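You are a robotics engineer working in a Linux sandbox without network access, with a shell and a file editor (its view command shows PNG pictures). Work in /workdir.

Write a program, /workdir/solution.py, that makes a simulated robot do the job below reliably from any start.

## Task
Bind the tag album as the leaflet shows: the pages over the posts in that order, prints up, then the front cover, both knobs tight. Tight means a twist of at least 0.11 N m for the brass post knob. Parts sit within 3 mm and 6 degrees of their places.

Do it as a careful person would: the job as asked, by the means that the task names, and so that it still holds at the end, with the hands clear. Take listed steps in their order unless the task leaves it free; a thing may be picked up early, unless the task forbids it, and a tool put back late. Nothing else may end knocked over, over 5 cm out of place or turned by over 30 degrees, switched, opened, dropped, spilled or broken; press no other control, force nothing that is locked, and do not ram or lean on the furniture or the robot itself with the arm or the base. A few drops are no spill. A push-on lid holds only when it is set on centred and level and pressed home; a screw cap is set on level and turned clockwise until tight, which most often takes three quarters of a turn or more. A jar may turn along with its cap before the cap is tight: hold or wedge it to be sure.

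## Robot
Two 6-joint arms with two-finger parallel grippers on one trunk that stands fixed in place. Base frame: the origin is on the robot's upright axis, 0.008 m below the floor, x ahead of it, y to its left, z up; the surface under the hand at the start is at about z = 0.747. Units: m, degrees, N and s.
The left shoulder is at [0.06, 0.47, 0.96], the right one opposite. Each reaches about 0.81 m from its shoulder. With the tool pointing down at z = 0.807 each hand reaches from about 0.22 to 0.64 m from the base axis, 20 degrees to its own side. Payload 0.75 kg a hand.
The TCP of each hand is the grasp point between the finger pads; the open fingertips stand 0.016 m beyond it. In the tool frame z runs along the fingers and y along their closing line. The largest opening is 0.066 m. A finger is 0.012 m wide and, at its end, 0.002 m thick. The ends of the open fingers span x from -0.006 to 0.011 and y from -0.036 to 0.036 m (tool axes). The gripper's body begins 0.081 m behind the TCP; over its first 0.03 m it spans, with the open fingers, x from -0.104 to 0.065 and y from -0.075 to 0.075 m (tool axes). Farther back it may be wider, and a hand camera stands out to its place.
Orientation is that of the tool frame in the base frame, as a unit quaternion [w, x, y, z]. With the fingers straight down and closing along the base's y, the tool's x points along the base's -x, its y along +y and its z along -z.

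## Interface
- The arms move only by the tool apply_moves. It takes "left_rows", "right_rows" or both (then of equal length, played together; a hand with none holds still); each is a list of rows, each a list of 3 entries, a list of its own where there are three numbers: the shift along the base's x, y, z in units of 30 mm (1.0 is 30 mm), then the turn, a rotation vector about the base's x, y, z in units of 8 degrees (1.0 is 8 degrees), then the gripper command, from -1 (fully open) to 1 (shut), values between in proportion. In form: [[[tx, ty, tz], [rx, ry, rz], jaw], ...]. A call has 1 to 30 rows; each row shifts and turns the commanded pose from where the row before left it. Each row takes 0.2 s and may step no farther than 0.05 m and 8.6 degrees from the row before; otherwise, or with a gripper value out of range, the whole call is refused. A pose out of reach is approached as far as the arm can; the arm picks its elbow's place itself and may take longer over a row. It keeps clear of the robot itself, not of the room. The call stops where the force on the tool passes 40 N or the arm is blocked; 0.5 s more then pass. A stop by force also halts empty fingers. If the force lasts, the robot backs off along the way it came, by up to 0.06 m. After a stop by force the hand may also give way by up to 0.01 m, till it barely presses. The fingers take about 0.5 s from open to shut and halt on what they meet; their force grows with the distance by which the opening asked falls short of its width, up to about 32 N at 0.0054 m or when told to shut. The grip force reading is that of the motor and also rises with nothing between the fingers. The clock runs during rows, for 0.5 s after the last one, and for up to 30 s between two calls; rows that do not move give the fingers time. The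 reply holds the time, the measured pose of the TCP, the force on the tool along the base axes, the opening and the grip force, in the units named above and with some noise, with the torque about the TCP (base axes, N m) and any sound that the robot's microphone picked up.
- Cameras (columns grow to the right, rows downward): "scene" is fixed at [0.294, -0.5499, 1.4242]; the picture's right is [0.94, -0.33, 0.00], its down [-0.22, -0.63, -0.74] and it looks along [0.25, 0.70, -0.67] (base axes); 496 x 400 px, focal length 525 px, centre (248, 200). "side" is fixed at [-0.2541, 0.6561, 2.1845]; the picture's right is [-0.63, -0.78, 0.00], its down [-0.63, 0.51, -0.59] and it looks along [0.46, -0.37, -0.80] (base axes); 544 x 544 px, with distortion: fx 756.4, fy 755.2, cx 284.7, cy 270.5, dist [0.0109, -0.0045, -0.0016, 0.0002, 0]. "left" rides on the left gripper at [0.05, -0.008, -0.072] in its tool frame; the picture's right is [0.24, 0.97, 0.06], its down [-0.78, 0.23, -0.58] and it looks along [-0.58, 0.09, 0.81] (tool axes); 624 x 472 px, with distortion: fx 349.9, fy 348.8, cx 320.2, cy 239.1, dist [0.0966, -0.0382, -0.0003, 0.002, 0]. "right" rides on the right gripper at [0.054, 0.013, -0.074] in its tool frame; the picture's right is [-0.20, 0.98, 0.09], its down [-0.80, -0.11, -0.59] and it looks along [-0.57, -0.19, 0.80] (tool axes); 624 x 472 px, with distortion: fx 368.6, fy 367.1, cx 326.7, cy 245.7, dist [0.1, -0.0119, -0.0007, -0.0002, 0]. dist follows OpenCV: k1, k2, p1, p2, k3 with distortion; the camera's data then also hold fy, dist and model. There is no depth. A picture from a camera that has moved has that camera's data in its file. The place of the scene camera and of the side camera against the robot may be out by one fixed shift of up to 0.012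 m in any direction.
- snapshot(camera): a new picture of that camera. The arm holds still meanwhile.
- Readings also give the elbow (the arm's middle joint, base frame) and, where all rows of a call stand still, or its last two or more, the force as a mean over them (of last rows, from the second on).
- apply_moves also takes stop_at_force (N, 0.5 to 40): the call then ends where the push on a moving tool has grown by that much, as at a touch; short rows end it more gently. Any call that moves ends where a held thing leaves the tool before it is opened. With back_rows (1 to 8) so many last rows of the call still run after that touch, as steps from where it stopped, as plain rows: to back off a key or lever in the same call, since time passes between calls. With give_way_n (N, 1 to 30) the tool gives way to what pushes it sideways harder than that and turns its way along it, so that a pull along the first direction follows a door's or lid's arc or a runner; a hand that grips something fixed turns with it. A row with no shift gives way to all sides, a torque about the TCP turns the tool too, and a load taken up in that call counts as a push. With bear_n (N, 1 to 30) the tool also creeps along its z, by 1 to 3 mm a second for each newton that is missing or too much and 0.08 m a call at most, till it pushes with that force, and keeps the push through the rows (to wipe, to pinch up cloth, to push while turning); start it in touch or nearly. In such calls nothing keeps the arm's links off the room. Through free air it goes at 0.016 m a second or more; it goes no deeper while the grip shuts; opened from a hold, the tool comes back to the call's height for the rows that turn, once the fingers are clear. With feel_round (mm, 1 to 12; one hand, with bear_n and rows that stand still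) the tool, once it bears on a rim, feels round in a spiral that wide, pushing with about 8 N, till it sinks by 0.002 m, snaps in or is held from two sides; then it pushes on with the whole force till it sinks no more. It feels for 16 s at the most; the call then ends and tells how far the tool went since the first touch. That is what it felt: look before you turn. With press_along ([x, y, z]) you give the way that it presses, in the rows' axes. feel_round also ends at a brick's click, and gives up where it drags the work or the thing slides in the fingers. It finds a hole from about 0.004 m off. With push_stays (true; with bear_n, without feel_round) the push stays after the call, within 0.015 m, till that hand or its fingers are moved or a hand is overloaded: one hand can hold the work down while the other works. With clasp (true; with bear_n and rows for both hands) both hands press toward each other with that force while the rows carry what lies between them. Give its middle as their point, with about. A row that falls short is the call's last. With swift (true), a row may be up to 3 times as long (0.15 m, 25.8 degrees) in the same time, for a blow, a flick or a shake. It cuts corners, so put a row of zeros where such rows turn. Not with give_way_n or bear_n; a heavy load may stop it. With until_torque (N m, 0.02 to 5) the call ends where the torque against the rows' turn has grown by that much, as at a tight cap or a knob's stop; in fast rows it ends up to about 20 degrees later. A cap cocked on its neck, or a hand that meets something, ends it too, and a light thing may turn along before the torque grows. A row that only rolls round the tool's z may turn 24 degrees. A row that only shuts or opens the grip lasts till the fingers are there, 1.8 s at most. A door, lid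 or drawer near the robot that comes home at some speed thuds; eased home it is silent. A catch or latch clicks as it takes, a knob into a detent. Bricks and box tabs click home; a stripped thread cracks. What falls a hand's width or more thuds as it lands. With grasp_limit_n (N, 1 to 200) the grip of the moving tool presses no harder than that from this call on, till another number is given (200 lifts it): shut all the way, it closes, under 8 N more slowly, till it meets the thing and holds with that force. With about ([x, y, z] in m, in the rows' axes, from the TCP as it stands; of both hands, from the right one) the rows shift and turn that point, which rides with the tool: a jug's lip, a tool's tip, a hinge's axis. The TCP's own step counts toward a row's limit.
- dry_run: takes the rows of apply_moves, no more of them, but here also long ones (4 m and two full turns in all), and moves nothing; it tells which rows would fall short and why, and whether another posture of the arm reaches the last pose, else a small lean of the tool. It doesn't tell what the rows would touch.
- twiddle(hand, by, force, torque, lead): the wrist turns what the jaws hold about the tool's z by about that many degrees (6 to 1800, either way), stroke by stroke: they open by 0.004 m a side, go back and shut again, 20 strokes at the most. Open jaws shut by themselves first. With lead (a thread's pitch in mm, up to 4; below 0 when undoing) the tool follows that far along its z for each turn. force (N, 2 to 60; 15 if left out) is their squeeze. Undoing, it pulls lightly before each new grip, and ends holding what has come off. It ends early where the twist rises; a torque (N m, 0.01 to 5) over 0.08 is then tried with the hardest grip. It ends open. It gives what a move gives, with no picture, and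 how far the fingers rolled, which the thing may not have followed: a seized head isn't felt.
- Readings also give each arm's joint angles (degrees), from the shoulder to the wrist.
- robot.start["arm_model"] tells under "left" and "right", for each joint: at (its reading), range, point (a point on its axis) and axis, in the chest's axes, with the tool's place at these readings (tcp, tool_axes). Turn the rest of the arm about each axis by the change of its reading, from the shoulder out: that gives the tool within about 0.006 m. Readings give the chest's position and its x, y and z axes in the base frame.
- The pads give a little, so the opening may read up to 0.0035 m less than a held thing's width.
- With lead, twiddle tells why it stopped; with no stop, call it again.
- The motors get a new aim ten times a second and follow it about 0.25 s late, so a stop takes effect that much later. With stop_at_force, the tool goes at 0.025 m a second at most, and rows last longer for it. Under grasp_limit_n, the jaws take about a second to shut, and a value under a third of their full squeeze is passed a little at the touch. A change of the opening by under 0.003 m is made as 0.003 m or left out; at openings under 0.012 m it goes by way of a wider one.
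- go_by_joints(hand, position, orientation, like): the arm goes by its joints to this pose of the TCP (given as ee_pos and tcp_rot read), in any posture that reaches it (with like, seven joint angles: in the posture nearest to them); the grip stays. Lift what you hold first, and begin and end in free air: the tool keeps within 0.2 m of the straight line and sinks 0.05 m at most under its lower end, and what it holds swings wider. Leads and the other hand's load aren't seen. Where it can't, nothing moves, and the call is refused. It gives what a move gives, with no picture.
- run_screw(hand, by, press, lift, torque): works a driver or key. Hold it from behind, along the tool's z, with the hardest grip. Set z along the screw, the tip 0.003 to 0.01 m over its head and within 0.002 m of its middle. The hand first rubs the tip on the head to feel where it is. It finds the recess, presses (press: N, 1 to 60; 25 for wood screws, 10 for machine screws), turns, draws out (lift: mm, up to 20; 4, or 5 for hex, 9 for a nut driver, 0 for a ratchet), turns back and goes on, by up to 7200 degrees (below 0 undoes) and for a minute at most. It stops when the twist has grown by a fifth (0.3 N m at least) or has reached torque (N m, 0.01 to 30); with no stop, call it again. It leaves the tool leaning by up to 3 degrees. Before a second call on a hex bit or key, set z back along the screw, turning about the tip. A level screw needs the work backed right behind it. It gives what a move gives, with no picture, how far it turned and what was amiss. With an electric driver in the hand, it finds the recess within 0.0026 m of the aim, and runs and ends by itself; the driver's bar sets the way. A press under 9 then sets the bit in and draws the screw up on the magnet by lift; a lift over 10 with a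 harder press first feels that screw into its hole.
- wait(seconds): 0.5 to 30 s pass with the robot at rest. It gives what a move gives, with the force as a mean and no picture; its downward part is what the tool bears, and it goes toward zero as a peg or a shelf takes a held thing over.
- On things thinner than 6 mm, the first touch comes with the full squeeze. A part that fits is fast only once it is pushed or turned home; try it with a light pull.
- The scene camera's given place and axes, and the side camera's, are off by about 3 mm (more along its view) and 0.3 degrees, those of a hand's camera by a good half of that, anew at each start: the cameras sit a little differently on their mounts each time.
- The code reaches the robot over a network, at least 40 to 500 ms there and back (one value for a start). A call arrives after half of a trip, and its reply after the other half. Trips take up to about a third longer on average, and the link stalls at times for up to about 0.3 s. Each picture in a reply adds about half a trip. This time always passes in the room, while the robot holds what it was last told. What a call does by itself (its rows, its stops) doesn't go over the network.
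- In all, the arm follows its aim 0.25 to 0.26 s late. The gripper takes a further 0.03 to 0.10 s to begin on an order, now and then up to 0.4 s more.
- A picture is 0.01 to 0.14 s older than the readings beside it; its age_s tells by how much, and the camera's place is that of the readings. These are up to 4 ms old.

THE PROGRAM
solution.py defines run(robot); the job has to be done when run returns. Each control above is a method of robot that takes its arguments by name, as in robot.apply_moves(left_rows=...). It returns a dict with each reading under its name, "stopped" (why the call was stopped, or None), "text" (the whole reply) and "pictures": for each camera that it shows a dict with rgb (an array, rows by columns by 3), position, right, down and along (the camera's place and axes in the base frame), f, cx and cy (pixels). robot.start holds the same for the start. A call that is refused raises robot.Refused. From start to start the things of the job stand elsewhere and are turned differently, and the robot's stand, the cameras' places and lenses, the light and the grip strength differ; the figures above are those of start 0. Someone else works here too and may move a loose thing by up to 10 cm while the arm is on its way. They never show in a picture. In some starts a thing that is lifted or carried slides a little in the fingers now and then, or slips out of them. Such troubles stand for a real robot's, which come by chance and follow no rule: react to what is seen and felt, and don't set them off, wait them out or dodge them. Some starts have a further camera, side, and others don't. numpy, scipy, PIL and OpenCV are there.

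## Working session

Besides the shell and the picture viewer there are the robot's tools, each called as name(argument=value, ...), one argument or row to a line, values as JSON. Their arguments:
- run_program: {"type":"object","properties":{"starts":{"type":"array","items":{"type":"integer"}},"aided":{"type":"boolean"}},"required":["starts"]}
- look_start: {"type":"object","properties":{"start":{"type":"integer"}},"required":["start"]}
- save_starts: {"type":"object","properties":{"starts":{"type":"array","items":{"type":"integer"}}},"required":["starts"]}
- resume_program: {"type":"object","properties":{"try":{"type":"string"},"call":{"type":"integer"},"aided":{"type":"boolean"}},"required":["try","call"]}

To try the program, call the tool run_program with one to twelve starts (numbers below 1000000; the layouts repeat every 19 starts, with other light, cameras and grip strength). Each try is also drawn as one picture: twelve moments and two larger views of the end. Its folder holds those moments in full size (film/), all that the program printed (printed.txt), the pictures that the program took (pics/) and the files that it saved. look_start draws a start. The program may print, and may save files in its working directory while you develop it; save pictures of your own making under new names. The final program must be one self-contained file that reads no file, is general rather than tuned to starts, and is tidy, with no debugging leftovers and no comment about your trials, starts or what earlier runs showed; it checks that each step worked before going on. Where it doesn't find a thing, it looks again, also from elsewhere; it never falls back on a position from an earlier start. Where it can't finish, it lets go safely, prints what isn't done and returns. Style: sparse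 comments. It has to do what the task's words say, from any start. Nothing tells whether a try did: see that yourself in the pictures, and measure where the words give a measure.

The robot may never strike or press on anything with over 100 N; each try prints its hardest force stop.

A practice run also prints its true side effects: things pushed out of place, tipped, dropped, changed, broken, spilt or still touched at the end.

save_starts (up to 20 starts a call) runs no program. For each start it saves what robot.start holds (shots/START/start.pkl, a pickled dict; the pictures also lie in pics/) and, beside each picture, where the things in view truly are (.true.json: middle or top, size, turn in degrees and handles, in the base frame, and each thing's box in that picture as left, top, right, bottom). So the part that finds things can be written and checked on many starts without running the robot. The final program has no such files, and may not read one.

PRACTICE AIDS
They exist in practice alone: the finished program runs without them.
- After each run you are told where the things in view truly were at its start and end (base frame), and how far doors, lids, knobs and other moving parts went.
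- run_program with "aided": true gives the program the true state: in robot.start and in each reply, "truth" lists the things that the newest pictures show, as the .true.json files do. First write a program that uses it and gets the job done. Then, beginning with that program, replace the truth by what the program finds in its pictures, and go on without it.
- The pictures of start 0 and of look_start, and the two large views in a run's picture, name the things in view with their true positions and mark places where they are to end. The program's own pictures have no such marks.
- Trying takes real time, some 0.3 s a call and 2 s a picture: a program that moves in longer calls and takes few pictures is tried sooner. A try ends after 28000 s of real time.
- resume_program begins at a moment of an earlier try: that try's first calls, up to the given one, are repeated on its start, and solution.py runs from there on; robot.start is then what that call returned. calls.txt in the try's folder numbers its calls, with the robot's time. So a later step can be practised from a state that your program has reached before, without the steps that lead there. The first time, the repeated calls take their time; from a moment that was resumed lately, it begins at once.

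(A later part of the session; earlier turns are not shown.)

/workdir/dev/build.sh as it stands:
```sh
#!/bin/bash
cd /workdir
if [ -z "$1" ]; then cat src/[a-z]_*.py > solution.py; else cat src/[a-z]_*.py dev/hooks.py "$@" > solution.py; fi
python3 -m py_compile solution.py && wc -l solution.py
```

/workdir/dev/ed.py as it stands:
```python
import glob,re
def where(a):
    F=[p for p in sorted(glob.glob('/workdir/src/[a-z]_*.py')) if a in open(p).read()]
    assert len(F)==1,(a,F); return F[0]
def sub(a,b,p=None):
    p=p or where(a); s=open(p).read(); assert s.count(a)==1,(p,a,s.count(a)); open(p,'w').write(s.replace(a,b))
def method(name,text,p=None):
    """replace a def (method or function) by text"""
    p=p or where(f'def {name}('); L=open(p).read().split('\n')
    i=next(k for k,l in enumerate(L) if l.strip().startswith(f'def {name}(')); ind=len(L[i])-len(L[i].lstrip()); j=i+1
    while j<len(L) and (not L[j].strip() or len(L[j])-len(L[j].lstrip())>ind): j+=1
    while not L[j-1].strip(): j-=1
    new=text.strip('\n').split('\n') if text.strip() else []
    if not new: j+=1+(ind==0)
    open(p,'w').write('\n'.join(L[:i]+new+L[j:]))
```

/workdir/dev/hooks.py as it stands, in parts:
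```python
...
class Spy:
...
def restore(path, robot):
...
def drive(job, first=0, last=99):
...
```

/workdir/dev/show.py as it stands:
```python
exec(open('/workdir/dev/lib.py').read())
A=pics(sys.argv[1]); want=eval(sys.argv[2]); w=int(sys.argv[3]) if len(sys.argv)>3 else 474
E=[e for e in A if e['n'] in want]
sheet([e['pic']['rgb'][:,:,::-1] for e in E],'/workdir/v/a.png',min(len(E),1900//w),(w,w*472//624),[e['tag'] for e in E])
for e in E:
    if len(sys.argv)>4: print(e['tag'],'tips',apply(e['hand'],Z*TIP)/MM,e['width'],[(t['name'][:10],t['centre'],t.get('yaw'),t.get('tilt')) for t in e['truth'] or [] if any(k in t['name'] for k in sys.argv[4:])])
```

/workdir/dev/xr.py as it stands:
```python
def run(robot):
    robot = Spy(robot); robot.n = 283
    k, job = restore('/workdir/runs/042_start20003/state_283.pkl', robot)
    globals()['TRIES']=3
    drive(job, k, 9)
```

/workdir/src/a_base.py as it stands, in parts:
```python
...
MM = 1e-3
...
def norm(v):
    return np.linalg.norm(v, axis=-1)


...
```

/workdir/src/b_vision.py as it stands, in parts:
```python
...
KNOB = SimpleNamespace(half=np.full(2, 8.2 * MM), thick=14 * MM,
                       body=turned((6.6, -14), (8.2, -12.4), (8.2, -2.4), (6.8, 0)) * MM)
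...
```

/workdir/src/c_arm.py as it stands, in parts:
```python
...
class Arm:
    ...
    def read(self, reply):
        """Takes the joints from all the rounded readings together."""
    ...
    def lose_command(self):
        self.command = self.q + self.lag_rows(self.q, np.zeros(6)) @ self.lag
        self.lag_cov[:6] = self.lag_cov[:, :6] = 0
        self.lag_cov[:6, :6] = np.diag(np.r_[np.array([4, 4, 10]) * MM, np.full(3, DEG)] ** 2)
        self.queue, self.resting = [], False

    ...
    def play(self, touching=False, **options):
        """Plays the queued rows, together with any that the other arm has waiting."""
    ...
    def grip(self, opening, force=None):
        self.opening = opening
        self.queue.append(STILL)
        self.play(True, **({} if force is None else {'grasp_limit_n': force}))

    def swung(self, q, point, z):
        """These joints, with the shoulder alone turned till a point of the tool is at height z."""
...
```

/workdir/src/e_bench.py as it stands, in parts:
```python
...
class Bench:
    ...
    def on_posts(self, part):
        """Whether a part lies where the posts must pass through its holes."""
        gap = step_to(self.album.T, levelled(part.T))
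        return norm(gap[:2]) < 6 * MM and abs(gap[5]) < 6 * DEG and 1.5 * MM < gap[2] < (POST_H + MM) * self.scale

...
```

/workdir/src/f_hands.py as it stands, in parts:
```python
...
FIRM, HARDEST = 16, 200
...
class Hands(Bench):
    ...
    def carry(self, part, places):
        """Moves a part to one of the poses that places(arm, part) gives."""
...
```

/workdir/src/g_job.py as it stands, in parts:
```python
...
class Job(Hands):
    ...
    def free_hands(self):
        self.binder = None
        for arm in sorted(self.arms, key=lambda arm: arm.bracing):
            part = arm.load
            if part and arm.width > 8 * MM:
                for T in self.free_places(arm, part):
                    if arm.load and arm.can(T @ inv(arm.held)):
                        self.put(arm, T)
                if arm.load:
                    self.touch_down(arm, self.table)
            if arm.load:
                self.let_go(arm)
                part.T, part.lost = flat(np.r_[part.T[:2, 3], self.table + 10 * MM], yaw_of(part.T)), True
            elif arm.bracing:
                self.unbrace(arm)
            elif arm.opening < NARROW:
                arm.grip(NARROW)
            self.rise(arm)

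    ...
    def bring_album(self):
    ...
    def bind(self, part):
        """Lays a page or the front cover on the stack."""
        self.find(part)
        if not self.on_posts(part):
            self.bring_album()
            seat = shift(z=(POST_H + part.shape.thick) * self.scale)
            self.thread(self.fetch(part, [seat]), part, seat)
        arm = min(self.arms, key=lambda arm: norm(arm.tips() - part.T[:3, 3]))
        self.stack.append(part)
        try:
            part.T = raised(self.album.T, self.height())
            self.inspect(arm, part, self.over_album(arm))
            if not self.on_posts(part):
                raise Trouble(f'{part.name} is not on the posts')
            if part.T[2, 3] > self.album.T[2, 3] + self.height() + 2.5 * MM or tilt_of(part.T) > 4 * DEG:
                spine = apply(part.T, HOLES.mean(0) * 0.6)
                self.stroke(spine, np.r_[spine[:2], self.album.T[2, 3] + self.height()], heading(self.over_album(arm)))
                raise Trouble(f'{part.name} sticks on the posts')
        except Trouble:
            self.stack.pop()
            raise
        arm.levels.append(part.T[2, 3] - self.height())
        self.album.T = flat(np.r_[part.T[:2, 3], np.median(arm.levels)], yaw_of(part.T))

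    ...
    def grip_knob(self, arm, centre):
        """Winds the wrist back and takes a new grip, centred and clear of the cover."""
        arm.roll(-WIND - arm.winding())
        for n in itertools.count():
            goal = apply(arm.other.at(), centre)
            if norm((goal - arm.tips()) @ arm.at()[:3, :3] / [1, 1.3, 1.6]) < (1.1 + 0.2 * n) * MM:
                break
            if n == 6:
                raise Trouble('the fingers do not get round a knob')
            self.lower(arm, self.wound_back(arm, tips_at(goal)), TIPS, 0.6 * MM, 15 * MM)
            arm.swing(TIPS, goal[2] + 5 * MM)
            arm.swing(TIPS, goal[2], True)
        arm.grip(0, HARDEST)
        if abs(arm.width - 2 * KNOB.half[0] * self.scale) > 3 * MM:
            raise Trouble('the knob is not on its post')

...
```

```bash
cd /workdir; awk '$1>=82 && $1<=172' runs/044_start30105/trace.txt | cut -c1-170 | grep -v "swing\|aim" ; python3 dev/show.py 044_start30105 "range(88,160)" 280
```

```text
   82 in_hand True 0.0528 [-3.52  0.02  7.07] up [1.46 0.72] [318.89 -24.9  809.8 ] yaw -89.5 tilt 0.1 []
   82 posts calls 4 [310.61   2.87 750.15] yaw -90.0 tilt 0.0 (array([26, 36]), 0.95) []
   88 in_hand True 0.0528 [-3.51 -0.02  7.02] up [0.94 0.69] [310.4    3.79 798.64] yaw -90.5 tilt 0.2 []
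   91 in_hand True 0.0528 [-3.49 -0.01  7.  ] up [0.91 0.68] [278.46 -25.57 813.27] yaw -90.1 tilt 0.5 []
   93 in_hand True 0.0528 [-3.52  0.02  7.06] up [0.9  0.66] [317.16 -22.27 809.7 ] yaw -89.6 tilt 0.2 []
   93 posts calls 4 [310.34   6.62 750.3 ] yaw -90.2 tilt 0.0 (array([29, 45]), 0.99) []
   101 in_hand True 0.0528 [-3.53 -0.    7.05] up [0.93 0.6 ] [308.47   9.22 790.17] yaw -90.4 tilt 1.1 []
   106 spot left the blue page [311.52   5.53 754.37] yaw -90.2 tilt 0.0 []
   109 spot right the yellow page [592.64 -87.76 766.14] yaw -76.7 tilt 0.0 []
   113 spot right the yellow page [592.7  -87.8  766.05] yaw -76.7 tilt 0.0 []
   118 in_hand True 0.0528 [-35.3    0.32  20.02] up [-13.79  -0.27] [ 280.97 -147.23  826.57] yaw 89.5 tilt 0.2 []
   127 spot right the back cover [312.12   2.7  750.91] yaw -90.3 tilt 0.0 []
   129 spot right the yellow page [ 280.31 -148.21  749.78] yaw 90.6 tilt 0.0 []
   133 spot right the yellow page [ 280.07 -147.89  749.86] yaw 90.5 tilt 0.0 []
   137 !! stopped in row 24 (right hand): the held thing left the tool; the commanded pose is now th []
137 TROUBLE the right arm was stopped: stopped in row 24 (right hand): the held th ['go', 'follow', 'play']
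139 TROUBLE the yellow page is not in the hand ['free_hands', 'put', 'in_hand']
   142 spot right the yellow page False []
   144 spot right the yellow page False []
   146 spot right the yellow page False []
   149 spot left the yellow page [303.71 -26.25 757.89] yaw -98.5 tilt 15.1 []
   152 spot right the back cover False []
   154 spot right the back cover False []
   156 spot right the back cover False []
156 TROUBLE the back cover is not where it was ['fetch', 'see_album', 'inspect']
   159 spot left the back cover False []
   161 spot left the back cover False []
   163 spot left the back cover [311.4    5.09 749.67] yaw -90.1 tilt 0.0 []
   166 spot right the back cover False []
   168 spot right the back cover False []
   170 spot right the back cover False []
170 TROUBLE the back cover is not where it was ['fetch', 'see_album', 'inspect']
```

View /workdir/v/a.png

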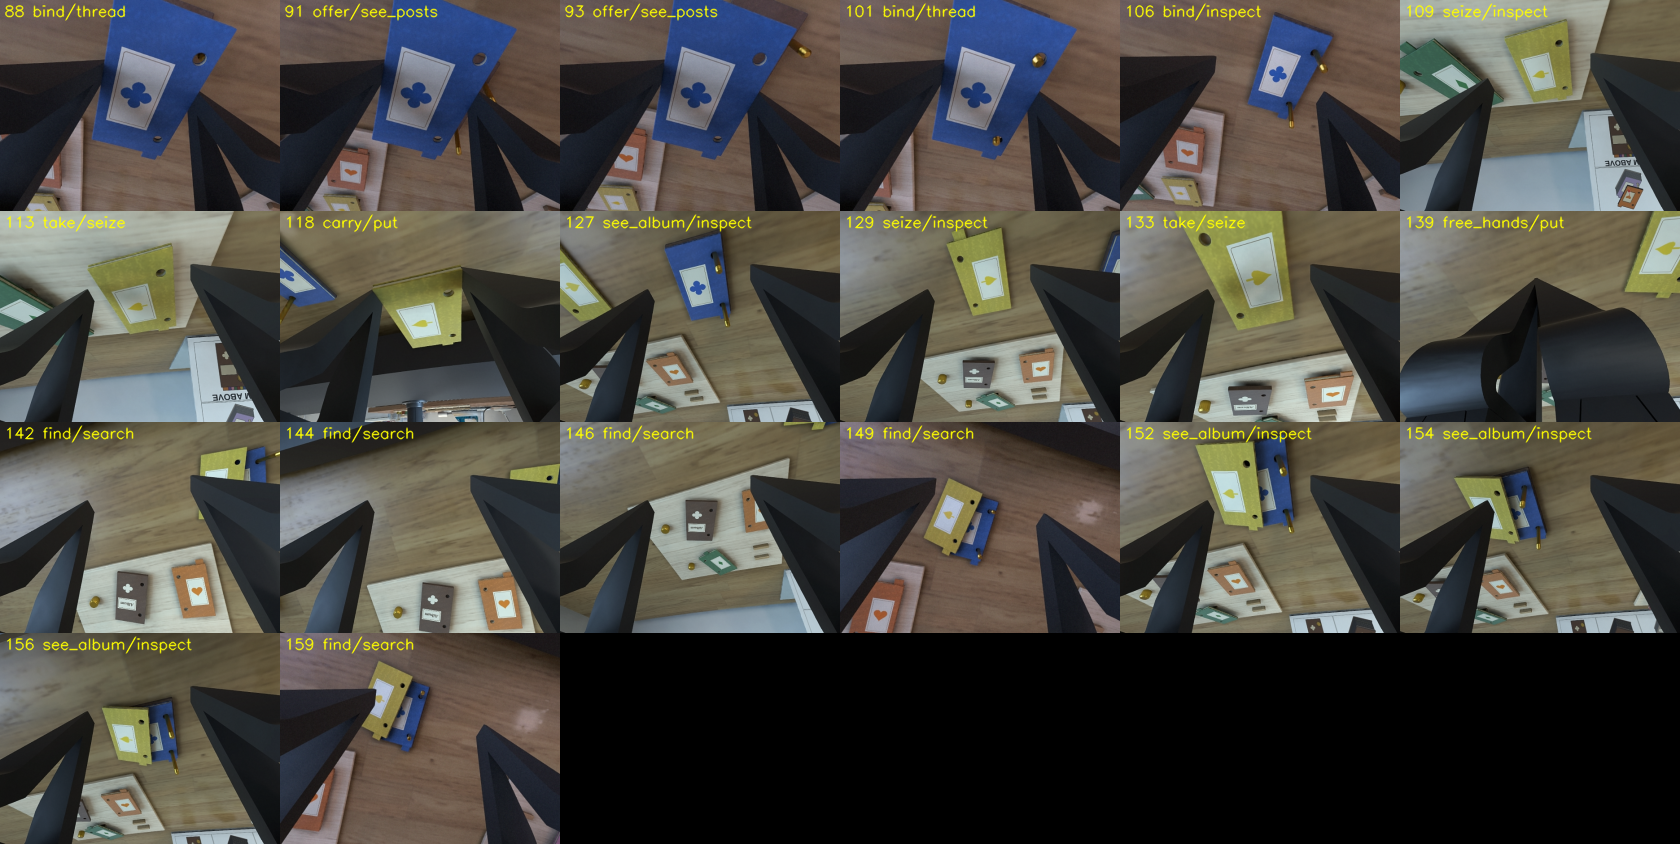

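```bash
cd /workdir && python3 - <<'E'
exec(open('/workdir/dev/ed.py').read())
sub('''        if not self.on_posts(part):
            self.bring_album()
''','''        if not self.on_posts(part):
            if norm((part.T - self.album.T)[:2, 3]) < 0.09:
                self.carry(part, self.free_places)
            self.bring_album()
''')
sub('''            if part and arm.width > 8 * MM:
''','''            if part and arm.grip(0) > 8 * MM:
''')
sub('''        self.play(True, **({} if force is None else {'grasp_limit_n': force}))
''','''        self.play(True, **({} if force is None else {'grasp_limit_n': force}))
        return self.width
''')
sub('''        arm.grip(0, HARDEST)
        if abs(arm.width - 2 * KNOB.half[0] * self.scale) > 3 * MM:
''','''        if abs(arm.grip(0, HARDEST) - 2 * KNOB.half[0] * self.scale) > 3 * MM:
''')
E
cat dev/res.sh; dev/res.sh 044_start30105 139 3 "globals()['TRIES']=8"
```

```text
#!/bin/bash
# res.sh RUN CALL [LAST]: dev build that resumes from a kept state
cd /workdir; R=$(ls -d runs/$1* | head -1)
cat > dev/xr.py <<X
def run(robot):
    robot = Spy(robot); robot.n = $2
    k, job = restore('/workdir/$R/state_$2.pkl', robot)
    $4
    drive(job, k, ${3:-99})
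X
dev/build.sh dev/xr.py
1945 solution.py
```

resume_program(
  try="044_start30105",
  call=139,
)

```text
start 30105: the program crashed; ended at 212 s after 0 calls; force stops 0; side effects: none; picture: runs/045_start30105/film.png
truly, at the start (base frame, m): album back cover middle [0.509, 0.129, 0.77], turned -103.0 degrees; blue album page middle [0.44, 0.246, 0.764], turned -110.0 degrees; yellow album page middle [0.595, -0.088, 0.764], turned -77.0 degrees; red album page middle [0.588, 0.229, 0.764], turned 94.0 degrees; green album page middle [0.602, -0.19, 0.764], turned 115.0 degrees; pink album page middle [0.451, 0.336, 0.764], turned 84.0 degrees; purple album page middle [0.594, 0.335, 0.764], turned -96.0 degrees; orange album page middle [0.461, -0.091, 0.764], turned 91.0 degrees; album front cover middle [0.464, -0.2, 0.764], turned -106.0 degrees; brass post knob middle [0.607, -0.26, 0.761], turned -91.0 degrees; brass post knob middle [0.466, -0.275, 0.761], turned 106.0 degrees; cover board middle [0.533, -0.179, 0.754], turned -87.0 degrees; page board middle [0.514, 0.287, 0.754], turned -95.0 degrees
truly, at the end (base frame, m): album back cover middle [0.311, 0.005, 0.77], turned -91.0 degrees; blue album page middle [0.316, 0.004, 0.753], turned -91.0 degrees; yellow album page middle [0.307, -0.028, 0.756], turned -99.0 degrees; red album page middle [0.588, 0.229, 0.764], turned 94.0 degrees; green album page middle [0.602, -0.19, 0.764], turned 115.0 degrees; pink album page middle [0.451, 0.336, 0.764], turned 84.0 degrees; purple album page middle [0.594, 0.335, 0.764], turned -96.0 degrees; orange album page middle [0.461, -0.091, 0.764], turned 91.0 degrees; album front cover middle [0.464, -0.2, 0.764], turned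 -106.0 degrees; brass post knob middle [0.607, -0.26, 0.761], turned -91.0 degrees; brass post knob middle [0.466, -0.275, 0.761], turned 106.0 degrees; page board middle [0.514, 0.287, 0.754], turned -95.0 degrees; cover board middle [0.533, -0.179, 0.754], turned -87.0 degrees
Traceback (most recent call last):
  File "solution.py", line 1943, in run
    k, job = restore('/workdir/runs/044_start30105/state_139.pkl', robot)
             ~~~~~~~^^^^^^^^^^^^^^^^^^^^^^^^^^^^^^^^^^^^^^^^^^^^^^^^^^^^^
  File "solution.py", line 1919, in restore
    u = pickle.Unpickler(open(path, 'rb')); u.persistent_load = lambda k: robot if k == 'robot' else globals()[k]
                         ~~~~^^^^^^^^^^^^
FileNotFoundError: [Errno 2] No such file or directory: '/workdir/runs/044_start30105/state_139.pkl'
```

```bash
cd /workdir && cat > dev/res.sh <<'E'
#!/bin/bash
# res.sh RUN CALL [LAST] [CODE]: dev build that resumes from the last kept state before CALL
cd /workdir; R=$(ls -d runs/$1* | head -1)
S=$(ls $R | sed -n 's/^state_\([0-9]*\).pkl/\1/p' | sort -n | awk -v n=$2 '$1<=n' | tail -1)
cat > dev/xr.py <<X
def run(robot):
    robot = Spy(robot); robot.n = $2
    k, job = restore('/workdir/$R/state_$S.pkl', robot)
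    if $S != $2:
        for arm in job.arms: arm.read(robot.start); arm.lose_command()
        ([*job.pages, job.front] + [job.knob] * 3)[k - 2].lost = True; job.binder = None
    $4
    drive(job, k, ${3:-99})
X
dev/build.sh dev/xr.py
E
dev/res.sh 044_start30105 139 3 "globals()['TRIES']=8"
```

```text
1948 solution.py
```

resume_program(
  try="044_start30105",
  call=139,
)

```text
start 30105: the program ran to its end; ended at 333 s after 74 calls; force stops 0; side effects: none; picture: runs/046_start30105/film.png
truly, at the start (base frame, m): album back cover middle [0.509, 0.129, 0.77], turned -103.0 degrees; blue album page middle [0.44, 0.246, 0.764], turned -110.0 degrees; yellow album page middle [0.595, -0.088, 0.764], turned -77.0 degrees; red album page middle [0.588, 0.229, 0.764], turned 94.0 degrees; green album page middle [0.602, -0.19, 0.764], turned 115.0 degrees; pink album page middle [0.451, 0.336, 0.764], turned 84.0 degrees; purple album page middle [0.594, 0.335, 0.764], turned -96.0 degrees; orange album page middle [0.461, -0.091, 0.764], turned 91.0 degrees; album front cover middle [0.464, -0.2, 0.764], turned -106.0 degrees; brass post knob middle [0.607, -0.26, 0.761], turned -91.0 degrees; brass post knob middle [0.466, -0.275, 0.761], turned 106.0 degrees; cover board middle [0.533, -0.179, 0.754], turned -87.0 degrees; page board middle [0.514, 0.287, 0.754], turned -95.0 degrees
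truly, at the end (base frame, m): album back cover middle [0.311, 0.004, 0.77], turned -91.0 degrees; blue album page middle [0.316, 0.003, 0.753], turned -90.0 degrees; yellow album page middle [0.316, 0.005, 0.757], turned -91.0 degrees; red album page middle [0.588, 0.229, 0.764], turned 94.0 degrees; green album page middle [0.602, -0.19, 0.764], turned 115.0 degrees; pink album page middle [0.451, 0.336, 0.764], turned 84.0 degrees; purple album page middle [0.594, 0.335, 0.764], turned -96.0 degrees; orange album page middle [0.461, -0.091, 0.764], turned 91.0 degrees; album front cover middle [0.464, -0.2, 0.764], turned -106.0 degrees; brass post knob middle [0.607, -0.26, 0.761], turned -91.0 degrees; brass post knob middle [0.466, -0.275, 0.761], turned 106.0 degrees; page board middle [0.514, 0.287, 0.754], turned -95.0 degrees; cover board middle [0.533, -0.179, 0.754], turned -87.0 degrees
213 DONE
```

```bash
cd /workdir && cat dev/build.sh && dev/build.sh && wc -l solution.py && sed -n 1,420p solution.py
```

```text
#!/bin/bash
cd /workdir
if [ -z "$1" ]; then cat src/[a-z]_*.py > solution.py; else cat src/[a-z]_*.py dev/hooks.py "$@" > solution.py; fi
python3 -m py_compile solution.py && wc -l solution.py
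1843 solution.py
1843 solution.py
"""Binds the tag album: pages in the leaflet's order, the front cover, then both knobs."""
import itertools
from types import SimpleNamespace

import cv2
import numpy as np
from scipy.ndimage import gaussian_filter1d
from scipy.optimize import least_squares, linear_sum_assignment
from scipy.spatial.transform import Rotation

MM = 1e-3
DEG = np.pi / 180
X, Y, Z = np.eye(3)
DOWN = np.diag([-1.0, 1.0, -1.0])


class Trouble(Exception):
    """A step did not work out."""


# ---------------------------------------------------------------- geometry

def rot(v):
    return cv2.Rodrigues(np.asarray(v, float))[0]


def rotvec(R):
    return Rotation.from_matrix(R).as_rotvec()


def pose(R=np.eye(3), p=(0, 0, 0)):
    T = np.eye(4)
    T[:3, :3], T[:3, 3] = R, p
    return T


def shift(x=0.0, y=0.0, z=0.0):
    return pose(p=(x, y, z))


def raised(T, dz):
    return shift(z=dz) @ T


def inv(T):
    return pose(T[:3, :3].T, -T[:3, :3].T @ T[:3, 3])


def apply(T, P):
    return np.asarray(P) @ T[:3, :3].T + T[:3, 3]


def twist(d):
    return pose(rot(d[3:]), d[:3])


def untwist(T):
    return np.r_[T[:3, 3], rotvec(T[:3, :3])]


def step_to(A, B):
    """The shift and the turn, in base axes, that lead from one pose to another."""
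    return np.r_[B[:3, 3] - A[:3, 3], rotvec(B[:3, :3] @ A[:3, :3].T)]


def norm(v):
    return np.linalg.norm(v, axis=-1)


def unit(v):
    return v / (norm(v)[..., None] + 1e-12)


def wrap(a):
    return (a + np.pi) % (2 * np.pi) - np.pi


def yaw_of(T):
    return np.arctan2(T[1, 0] - T[0, 1], T[0, 0] + T[1, 1])


def tilt_of(T):
    return np.arccos(np.clip(T[2, 2], -1, 1))


def flat(p, yaw):
    return pose(rot(Z * yaw), p)


def ring(n):
    a = np.arange(n) * 2 * np.pi / n
    return np.c_[np.cos(a), np.sin(a), np.zeros(n)]


# ---------------------------------------------------------------- the parts' proportions
# Lengths are nominal; the common scale of the parts is measured at each start.
# A part's frame lies in the middle of its top face, with the holes toward -x.

HUES = {'blue': -116, 'purple': -72, 'pink': -15, 'red': 21, 'orange': 54, 'yellow': 83, 'green': 173}
HOLES = np.array([[-18.5, 31, 0], [-18.5, -31, 0]]) * MM
HOLE_R, POST_R, POST_H = 3.3 * MM, 2.5 * MM, 44.3 * MM
TAB, INK = 7.5 * MM, 0.4 * MM
RIM, PRINT, BORE = range(3)


def outline(x0, x1, y0, y1, step):
    """Points round a rectangle, and their outward normals."""
    corners = np.array([[x0, y0, 0], [x1, y0, 0], [x1, y1, 0], [x0, y1, 0]])
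    P, N = [], []
    for a, b in zip(corners, np.roll(corners, -1, 0)):
        n = int(norm(b - a) / step)
        P.append(a + (b - a) * ((np.arange(n) + 1) / (n + 1))[:, None])
        N.append(np.tile(np.cross(unit(b - a), Z), (n, 1)))
    return corners, np.vstack(P), np.vstack(N)


class Shape:
    """Edges of a flat part; every normal points away from the part's own colour."""

    def __init__(self, width, length, thick, label=None, clover=None):
        self.half = np.array([width, length]) * MM / 2
        self.thick = thick * MM
        self.layered = label is not None and clover is None
        w, l = self.half
        self.body = np.array(list(itertools.product((-w, w), (-l, l + TAB * self.layered), (0, -self.thick))))
        _, P, N = outline(-w, w, -l, l, 2.5 * MM)
        edges = [(P, N, RIM)]
        face = np.array(list(itertools.product(np.linspace(-w + 4 * MM, w - 3 * MM, 8),
                                               np.linspace(-l + 4 * MM, l - 4 * MM, 14), [0])))
        plain = norm(face[:, None] - HOLES).min(1) > 6 * MM
        self.label = None
        if label is not None:
            box = np.array(label) * MM
            self.label, P, N = outline(*box, 2 * MM)
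            edges.append((P, -N, PRINT))
            self.white = (P - N * 3.5 * MM)[::2]
            plain &= ~np.all((face[:, :2] > box[::2] - 2 * MM) & (face[:, :2] < box[1::2] + 2 * MM), 1)
            edges += [(h + ring(12) * HOLE_R, -ring(12), BORE) for h in HOLES]
        if clover is not None:
            middle = np.r_[clover, 0] * MM
            plain &= norm(face - middle) > 11 * MM
            for d in ring(4):
                arc = ring(12)[ring(12) @ d > 0.3]
                edges.append((middle + d * 5.3 * MM + arc * 3.95 * MM, -arc, PRINT))
        self.face = face[plain]
        self.P = np.vstack([e[0] for e in edges])
        self.N = np.vstack([e[1] for e in edges])
        self.kind = np.concatenate([np.full(len(e[0]), e[2]) for e in edges])


PAGE = Shape(54, 96, 4, label=(-8, 20.3, -25.1, 25.1))
FRONT = Shape(56, 98, 5, label=(-10, 24.3, 0.9, 23.1), clover=(7.1, -20))
BACK = Shape(55.2, 97, 5)


def turned(*profile):
    return np.vstack([ring(24) * r + Z * z for r, z in profile])


def post_bodies(base, top=POST_H):
    return [h + turned((POST_R, base), (POST_R, top - 1.2 * MM), (1.4 * MM, top)) for h in HOLES]


KNOB = SimpleNamespace(half=np.full(2, 8.2 * MM), thick=14 * MM,
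                       body=turned((6.6, -14), (8.2, -12.4), (8.2, -2.4), (6.8, 0)) * MM)


# ---------------------------------------------------------------- pictures

def slack(across, up, tilt, turn):
    """How far a fit may stray from its guess, in mm and degrees."""
    return np.array([across * MM, across * MM, up * MM, tilt * DEG, tilt * DEG, turn * DEG])


FREE = slack(20, 20, 15, 15)


class View:
    def __init__(self, pic):
        self.rgb = np.ascontiguousarray(pic['rgb'])
        self.img = cv2.GaussianBlur(self.rgb.astype(np.float32), (0, 0), 0.6)
        self.size = np.array(self.rgb.shape[1::-1])
        self.f = np.array([pic['f'], pic.get('fy', pic['f'])])
        self.c = np.array([pic['cx'], pic['cy']]) - 0.5
        self.dist = np.array(pic.get('dist', np.zeros(5)), float)
        self.K = np.array([[self.f[0], 0, self.c[0]], [0, self.f[1], self.c[1]], [0, 0, 1]])
        axes = Rotation.from_matrix(np.c_[pic['right'], pic['down'], pic['along']]).as_matrix()
        self.T = pose(axes, pic['position'])
        self.hidden = np.zeros(self.rgb.shape[:2], np.uint8)
        r, g, b = cv2.split(self.img + 3)
        self.brass = np.maximum(1 - b / np.minimum((r + g) / 2, 1.35 * np.minimum(r, g)), 0.1)

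    def pix(self, P):
        """Pixels of points that are given in the camera's frame."""
        n = np.clip(P[..., :2] / np.maximum(P[..., 2:], 1e-4), -20, 20)
        x, y = n[..., 0], n[..., 1]
        r = np.minimum(x * x + y * y, 1.6)
        k1, k2, p1, p2, k3 = self.dist
        bend = np.stack([2 * p1 * x * y + p2 * (r + 2 * x * x), p1 * (r + 2 * y * y) + 2 * p2 * x * y], -1)
        return (n * (1 + r * (k1 + r * (k2 + r * k3)))[..., None] + bend) * self.f + self.c

    def rays(self, uv):
        n = cv2.undistortPoints(np.asarray(uv, float).reshape(-1, 1, 2), self.K, self.dist)[:, 0]
        return np.c_[n, np.ones(len(n))]

    def sample(self, uv, img=None):
        img = self.img if img is None else img
        grid = uv.reshape(uv.shape[0], -1, 2).astype(np.float32)
        got = cv2.remap(img, grid, None, cv2.INTER_LINEAR, borderMode=cv2.BORDER_REPLICATE)
        return got.reshape(uv.shape[:-1] + img.shape[2:])

    def shows(self, uv, hidden=None):
        inside = np.all((uv > 3) & (uv < self.size - 4), -1)
        ij = np.clip(np.rint(uv), 0, self.size - 1).astype(int)
        return inside & ((self.hidden if hidden is None else hidden)[ij[..., 1], ij[..., 0]] == 0)

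    def blot(self, mask, P, margin):
        hull = cv2.convexHull(np.rint(self.pix(P)).astype(np.int32))
        cv2.fillConvexPoly(mask, hull, 1)
        cv2.polylines(mask, [hull], True, 1, 2 * int(margin) + 1)


def tint(rgb):
    """Two colour ratios that shade leaves alone, and the log brightness."""
    L = np.log(np.asarray(rgb, np.float32) + 8)
    return np.stack([L[..., 0] - L[..., 1], (L[..., 0] + L[..., 1]) / 2 - L[..., 2], L.mean(-1)], -1)


def hue(tone):
    return np.arctan2(tone[..., 1], tone[..., 0])


def likeness(rgb, colour):
    a, b = tint(rgb), tint(colour)
    spread = 0.08 + 0.15 * norm(b[..., :2])
    d = (norm(a[..., :2] - b[..., :2]) / spread) ** 2 + ((a[..., 2] - b[..., 2]) / 0.3) ** 2
    return 1 / (1 + d * d / 4)


def peak(values, at):
    """Sub-sample places of the row maxima next to the given indices."""
    rows = np.arange(len(values))
    at = np.clip(at, 1, values.shape[1] - 2)
    for _ in range(2):
        step = np.argmax([values[rows, at], values[rows, at - 1], values[rows, at + 1]], 0)
        at = np.clip(at + np.array([0, -1, 1])[step], 1, values.shape[1] - 2)
    a, b, c = values[rows, at - 1], values[rows, at], values[rows, at + 1]
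    return at + np.clip((a - c) / np.minimum(2 * (a - 2 * b + c), -1e-9), -0.5, 0.5)


def seek_edges(view, uv, normal, reach, colour):
    """How far along each normal the colour ends, and how clearly."""
    step = max(0.5, reach / 12)
    t = np.arange(-int(reach / step) - 5, int(reach / step) + 6) * step
    line = uv[:, None] + t[:, None] * normal[:, None]
    side = normal[:, None, ::-1] * [1.3, -1.3]
    profile = (view.sample(line - side) + view.sample(line) + view.sample(line + side)) / 3
    slope = norm(gaussian_filter1d(profile, 1.2, axis=1, order=1)) / (np.mean(colour) + 20)
    like = likeness(profile, colour)
    inner, outer = np.roll(like, 4, 1), np.roll(like, -4, 1)
    score = slope / (slope + 0.06) * (0.03 + inner) * (1.25 - outer) * view.shows(line)
    score[:, :5] = score[:, -5:] = 0
    at = np.argmax(score / (1 + (t / reach) ** 2), 1)
    return t[0] + peak(slope, at) * step, score[np.arange(len(at)), at]


def edge_rows(view, T, P, N, along):
    """Pixels, picture normals and pose derivatives of edge points."""
    C = apply(T, P)
    uv = view.pix(C)
    D = np.stack([(view.pix(C + T[:3, k] * 1e-5) - uv) / 1e-5 for k in range(3)], -1)
    normal = unit(np.einsum('nij,nj->ni', D, along))[:, ::-1] * [1, -1]
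    G = np.einsum('ni,nij->nj', normal, D)
    sign = np.sign(np.sum(G * N, 1))[:, None]
    return uv, normal * sign, np.c_[G, np.cross(P, G)] * sign


class Fit:
    """A flat part's pose in a camera's frame, fitted to its edges."""

    def __init__(self, view, shape, T, reaches=(14, 8, 5, 3, 2.5), posts=0.0, loose=FREE):
        self.shape, self.T, self.good, self.share = shape, T, False, 0.0
        self.white = self.tint = None
        prior = np.diag(1 / loose ** 2)
        for reach in reaches:
            eye = inv(self.T)[:3, 3]
            hidden = view.hidden
            if posts:
                hidden = hidden.copy()
                for P in post_bodies(0, posts):
                    view.blot(hidden, apply(self.T, P), 3)
            face = view.pix(apply(self.T, shape.face))
            face = face[view.shows(face, hidden)]
            if eye[2] < 8 * MM or len(face) < 6:
                return
            self.colour = np.median(view.sample(face), 0)
            P, N = shape.P.copy(), shape.N
            walled = (shape.kind != PRINT) & (np.sum((eye - P) * N, 1) > 0)
            trust = np.where(walled & (shape.layered | (shape.kind == BORE)), 0.3, 1.0)
            if not shape.layered:
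                P[walled & (shape.kind == RIM), 2] = -shape.thick
            uv, normal, J = edge_rows(view, self.T, P, N, np.cross(Z, N))
            seen = view.shows(uv, hidden)
            if reach > 6:
                seen &= shape.kind != BORE
            if seen.sum() < 25:
                return
            J, kind = J[seen], shape.kind[seen]
            gap, clear = seek_edges(view, uv[seen], normal[seen], reach, self.colour)
            weight = trust[seen] * np.minimum(clear / 0.25, 1)
            back, d = untwist(inv(self.T) @ T), np.zeros(6)
            for width in (1, 0.6, 0.35, 0.25):
                w = weight / (1 + ((gap - J @ d) / (reach * width)) ** 2) ** 2 * (2.5 / reach) ** 2
                self.info = J.T @ (J * w[:, None])
                d = np.linalg.solve(self.info + prior, J.T @ (w * gap) + prior @ back)
            self.T = self.T @ twist(d)
        hit = (np.abs(gap - J @ d) < 1.2) & (clear > 0.08)
        self.share = hit.mean()
        shares = [hit[kind == k].mean() for k in (RIM, PRINT) if np.sum(kind == k) > 12]
        self.good = hit.sum() >= 40 and self.share > 0.6 and min(shares, default=0) > 0.45
        if shape.label is not None:
            white = view.pix(apply(self.T, shape.white))
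            white = white[view.shows(white, hidden)]
            if len(white) > 5:
                self.white = np.median(view.sample(white), 0)
                self.tint = tint(self.colour * 200 / (self.white + 1)) - tint([200, 200, 200])
                self.good &= norm(self.tint[:2]) > 0.11 if shape.layered else self.tint[2] < -0.2


def quads(channel, least):
    """Four-cornered bright patches of a one-channel picture, at many thresholds."""
    found = []
    low, high = np.percentile(channel, [3, 99.9])
    for level in np.linspace(low, high, 26)[1:-1]:
        contours, tree = cv2.findContours((channel > level).astype(np.uint8), cv2.RETR_CCOMP, cv2.CHAIN_APPROX_SIMPLE)
        for contour, links in zip(contours, tree[0] if contours else ()):
            if links[3] >= 0 or len(contour) < 4:
                continue
            area = cv2.contourArea(contour)
            if not least < area < channel.size / 4:
                continue
            hull = cv2.convexHull(contour)
            if len(hull) < 4 or area < 0.75 * cv2.contourArea(hull):
                continue
            quad = cv2.approxPolyN(hull.astype(np.float32), 4).reshape(-1, 2)
            if len(quad) == 4 and cv2.contourArea(hull) > 0.88 * cv2.contourArea(quad):
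                if cv2.contourArea(quad, True) > 0:
                    quad = quad[::-1]
                if all(norm(quad[:, None] - other).min(1).max() > 2 + 0.04 * area ** 0.5 for other in found):
                    found.append(quad.astype(float))
    return found


def quad_poses(view, quad, corners):
    rays = view.rays(quad)[:, :2]
    for k in range(4):
        _, turns, places, errors = cv2.solvePnPGeneric(corners, np.roll(rays, k, 0), np.eye(3), None,
                                                       flags=cv2.SOLVEPNP_IPPE)
        for turn, place, error in zip(turns, places, np.ravel(errors)):
            if error * view.f[0] < 1.5 + 0.01 * norm(quad[0] - quad[2]):
                yield pose(rot(turn.ravel()), place.ravel())


def find_prints(view, most_tilt=35 * DEG):
    """Every page or front cover whose label is in full view."""
    fits = []
    for quad in quads(np.sqrt(view.img.min(2)), 150):
        if not view.shows(quad.mean(0)):
            continue
        for shape in (PAGE, FRONT):
            for T in quad_poses(view, quad, shape.label):
                if tilt_of(view.T @ T) > most_tilt or norm(T[:3, 3]) > 0.45:
                    continue
                face = view.pix(apply(T, shape.face))
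                face = face[view.shows(face)]
                if len(face) < 15:
                    continue
                colours = view.sample(face)
                colour = np.median(colours, 0)
                white = np.median(view.sample(view.pix(apply(T, shape.white))), 0)
                if likeness(colours, colour).mean() > 0.55 and np.min(colour / (white + 1)) < 0.88:
                    fits.append(Fit(view, shape, T, (7, 5, 3, 2.5)))
    kept = []
    for fit in sorted((f for f in fits if f.good and f.white is not None), key=lambda f: -f.share):
        if all(norm(unit(fit.T[:3, 3]) - unit(k.T[:3, 3])) * k.T[2, 3] > 20 * MM for k in kept):
            kept.append(fit)
    return kept


def silhouette(view, T, body):
    """Evenly spaced points on a convex body's outline, with their outward and tangent directions."""
    uv = view.pix(apply(T, body))
    hull = cv2.convexHull(uv.astype(np.float32), returnPoints=False).ravel()
    loop = np.r_[hull, hull[0]]
    run = np.r_[0, np.cumsum(norm(np.diff(uv[loop], axis=0)))]
    at = np.linspace(0, run[-1], 48, endpoint=False)
    P = np.stack([np.interp(at, run, column) for column in body[loop].T], 1)
    return P, P - body.mean(0), np.roll(P, -1, 0) - np.roll(P, 1, 0)


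class BrassFit:
    """The pose of brass bodies in the base frame, fitted to their outlines along with a swell for the blur."""

    def __init__(self, views, bodies, T, loose, reaches=(12, 8, 5, 3, 3), above=-np.inf):
        self.T, self.above = T, above
        prior = np.diag(1 / np.r_[loose, 0.5] ** 2)
        for reach in reaches:
            rows = [self.edges(view, body, reach) for view in views for body in bodies]
            J, gap, drop, seen = (np.concatenate(column) for column in zip(*rows))
            back, d = np.r_[untwist(inv(self.T) @ T), 0], np.zeros(7)
            for width in (1, 0.6, 0.35, 0.3):
                w = seen * np.clip(drop / 0.25, 0, 1) ** 2 / (1 + ((gap - J @ d) / (reach * width)) ** 2) ** 2 / reach
                d = np.linalg.solve(J.T @ (J * w[:, None]) + prior, J.T @ (w * gap) + prior @ back)
            self.T = self.T @ twist(d[:6])
        hit = seen & (np.abs(gap - J @ d) < 1.3) & (drop > 0.07)
        hits, shown = (x.reshape(len(views), len(bodies), -1).sum((0, 2)) for x in (hit, seen))
        self.hits, self.share = hits, hits.sum() / max(shown.sum(), 1)
        self.good = hits.min() >= 12 and self.share > 0.4 and abs(d[6]) < 2.5

    def edges(self, view, body, reach):
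```

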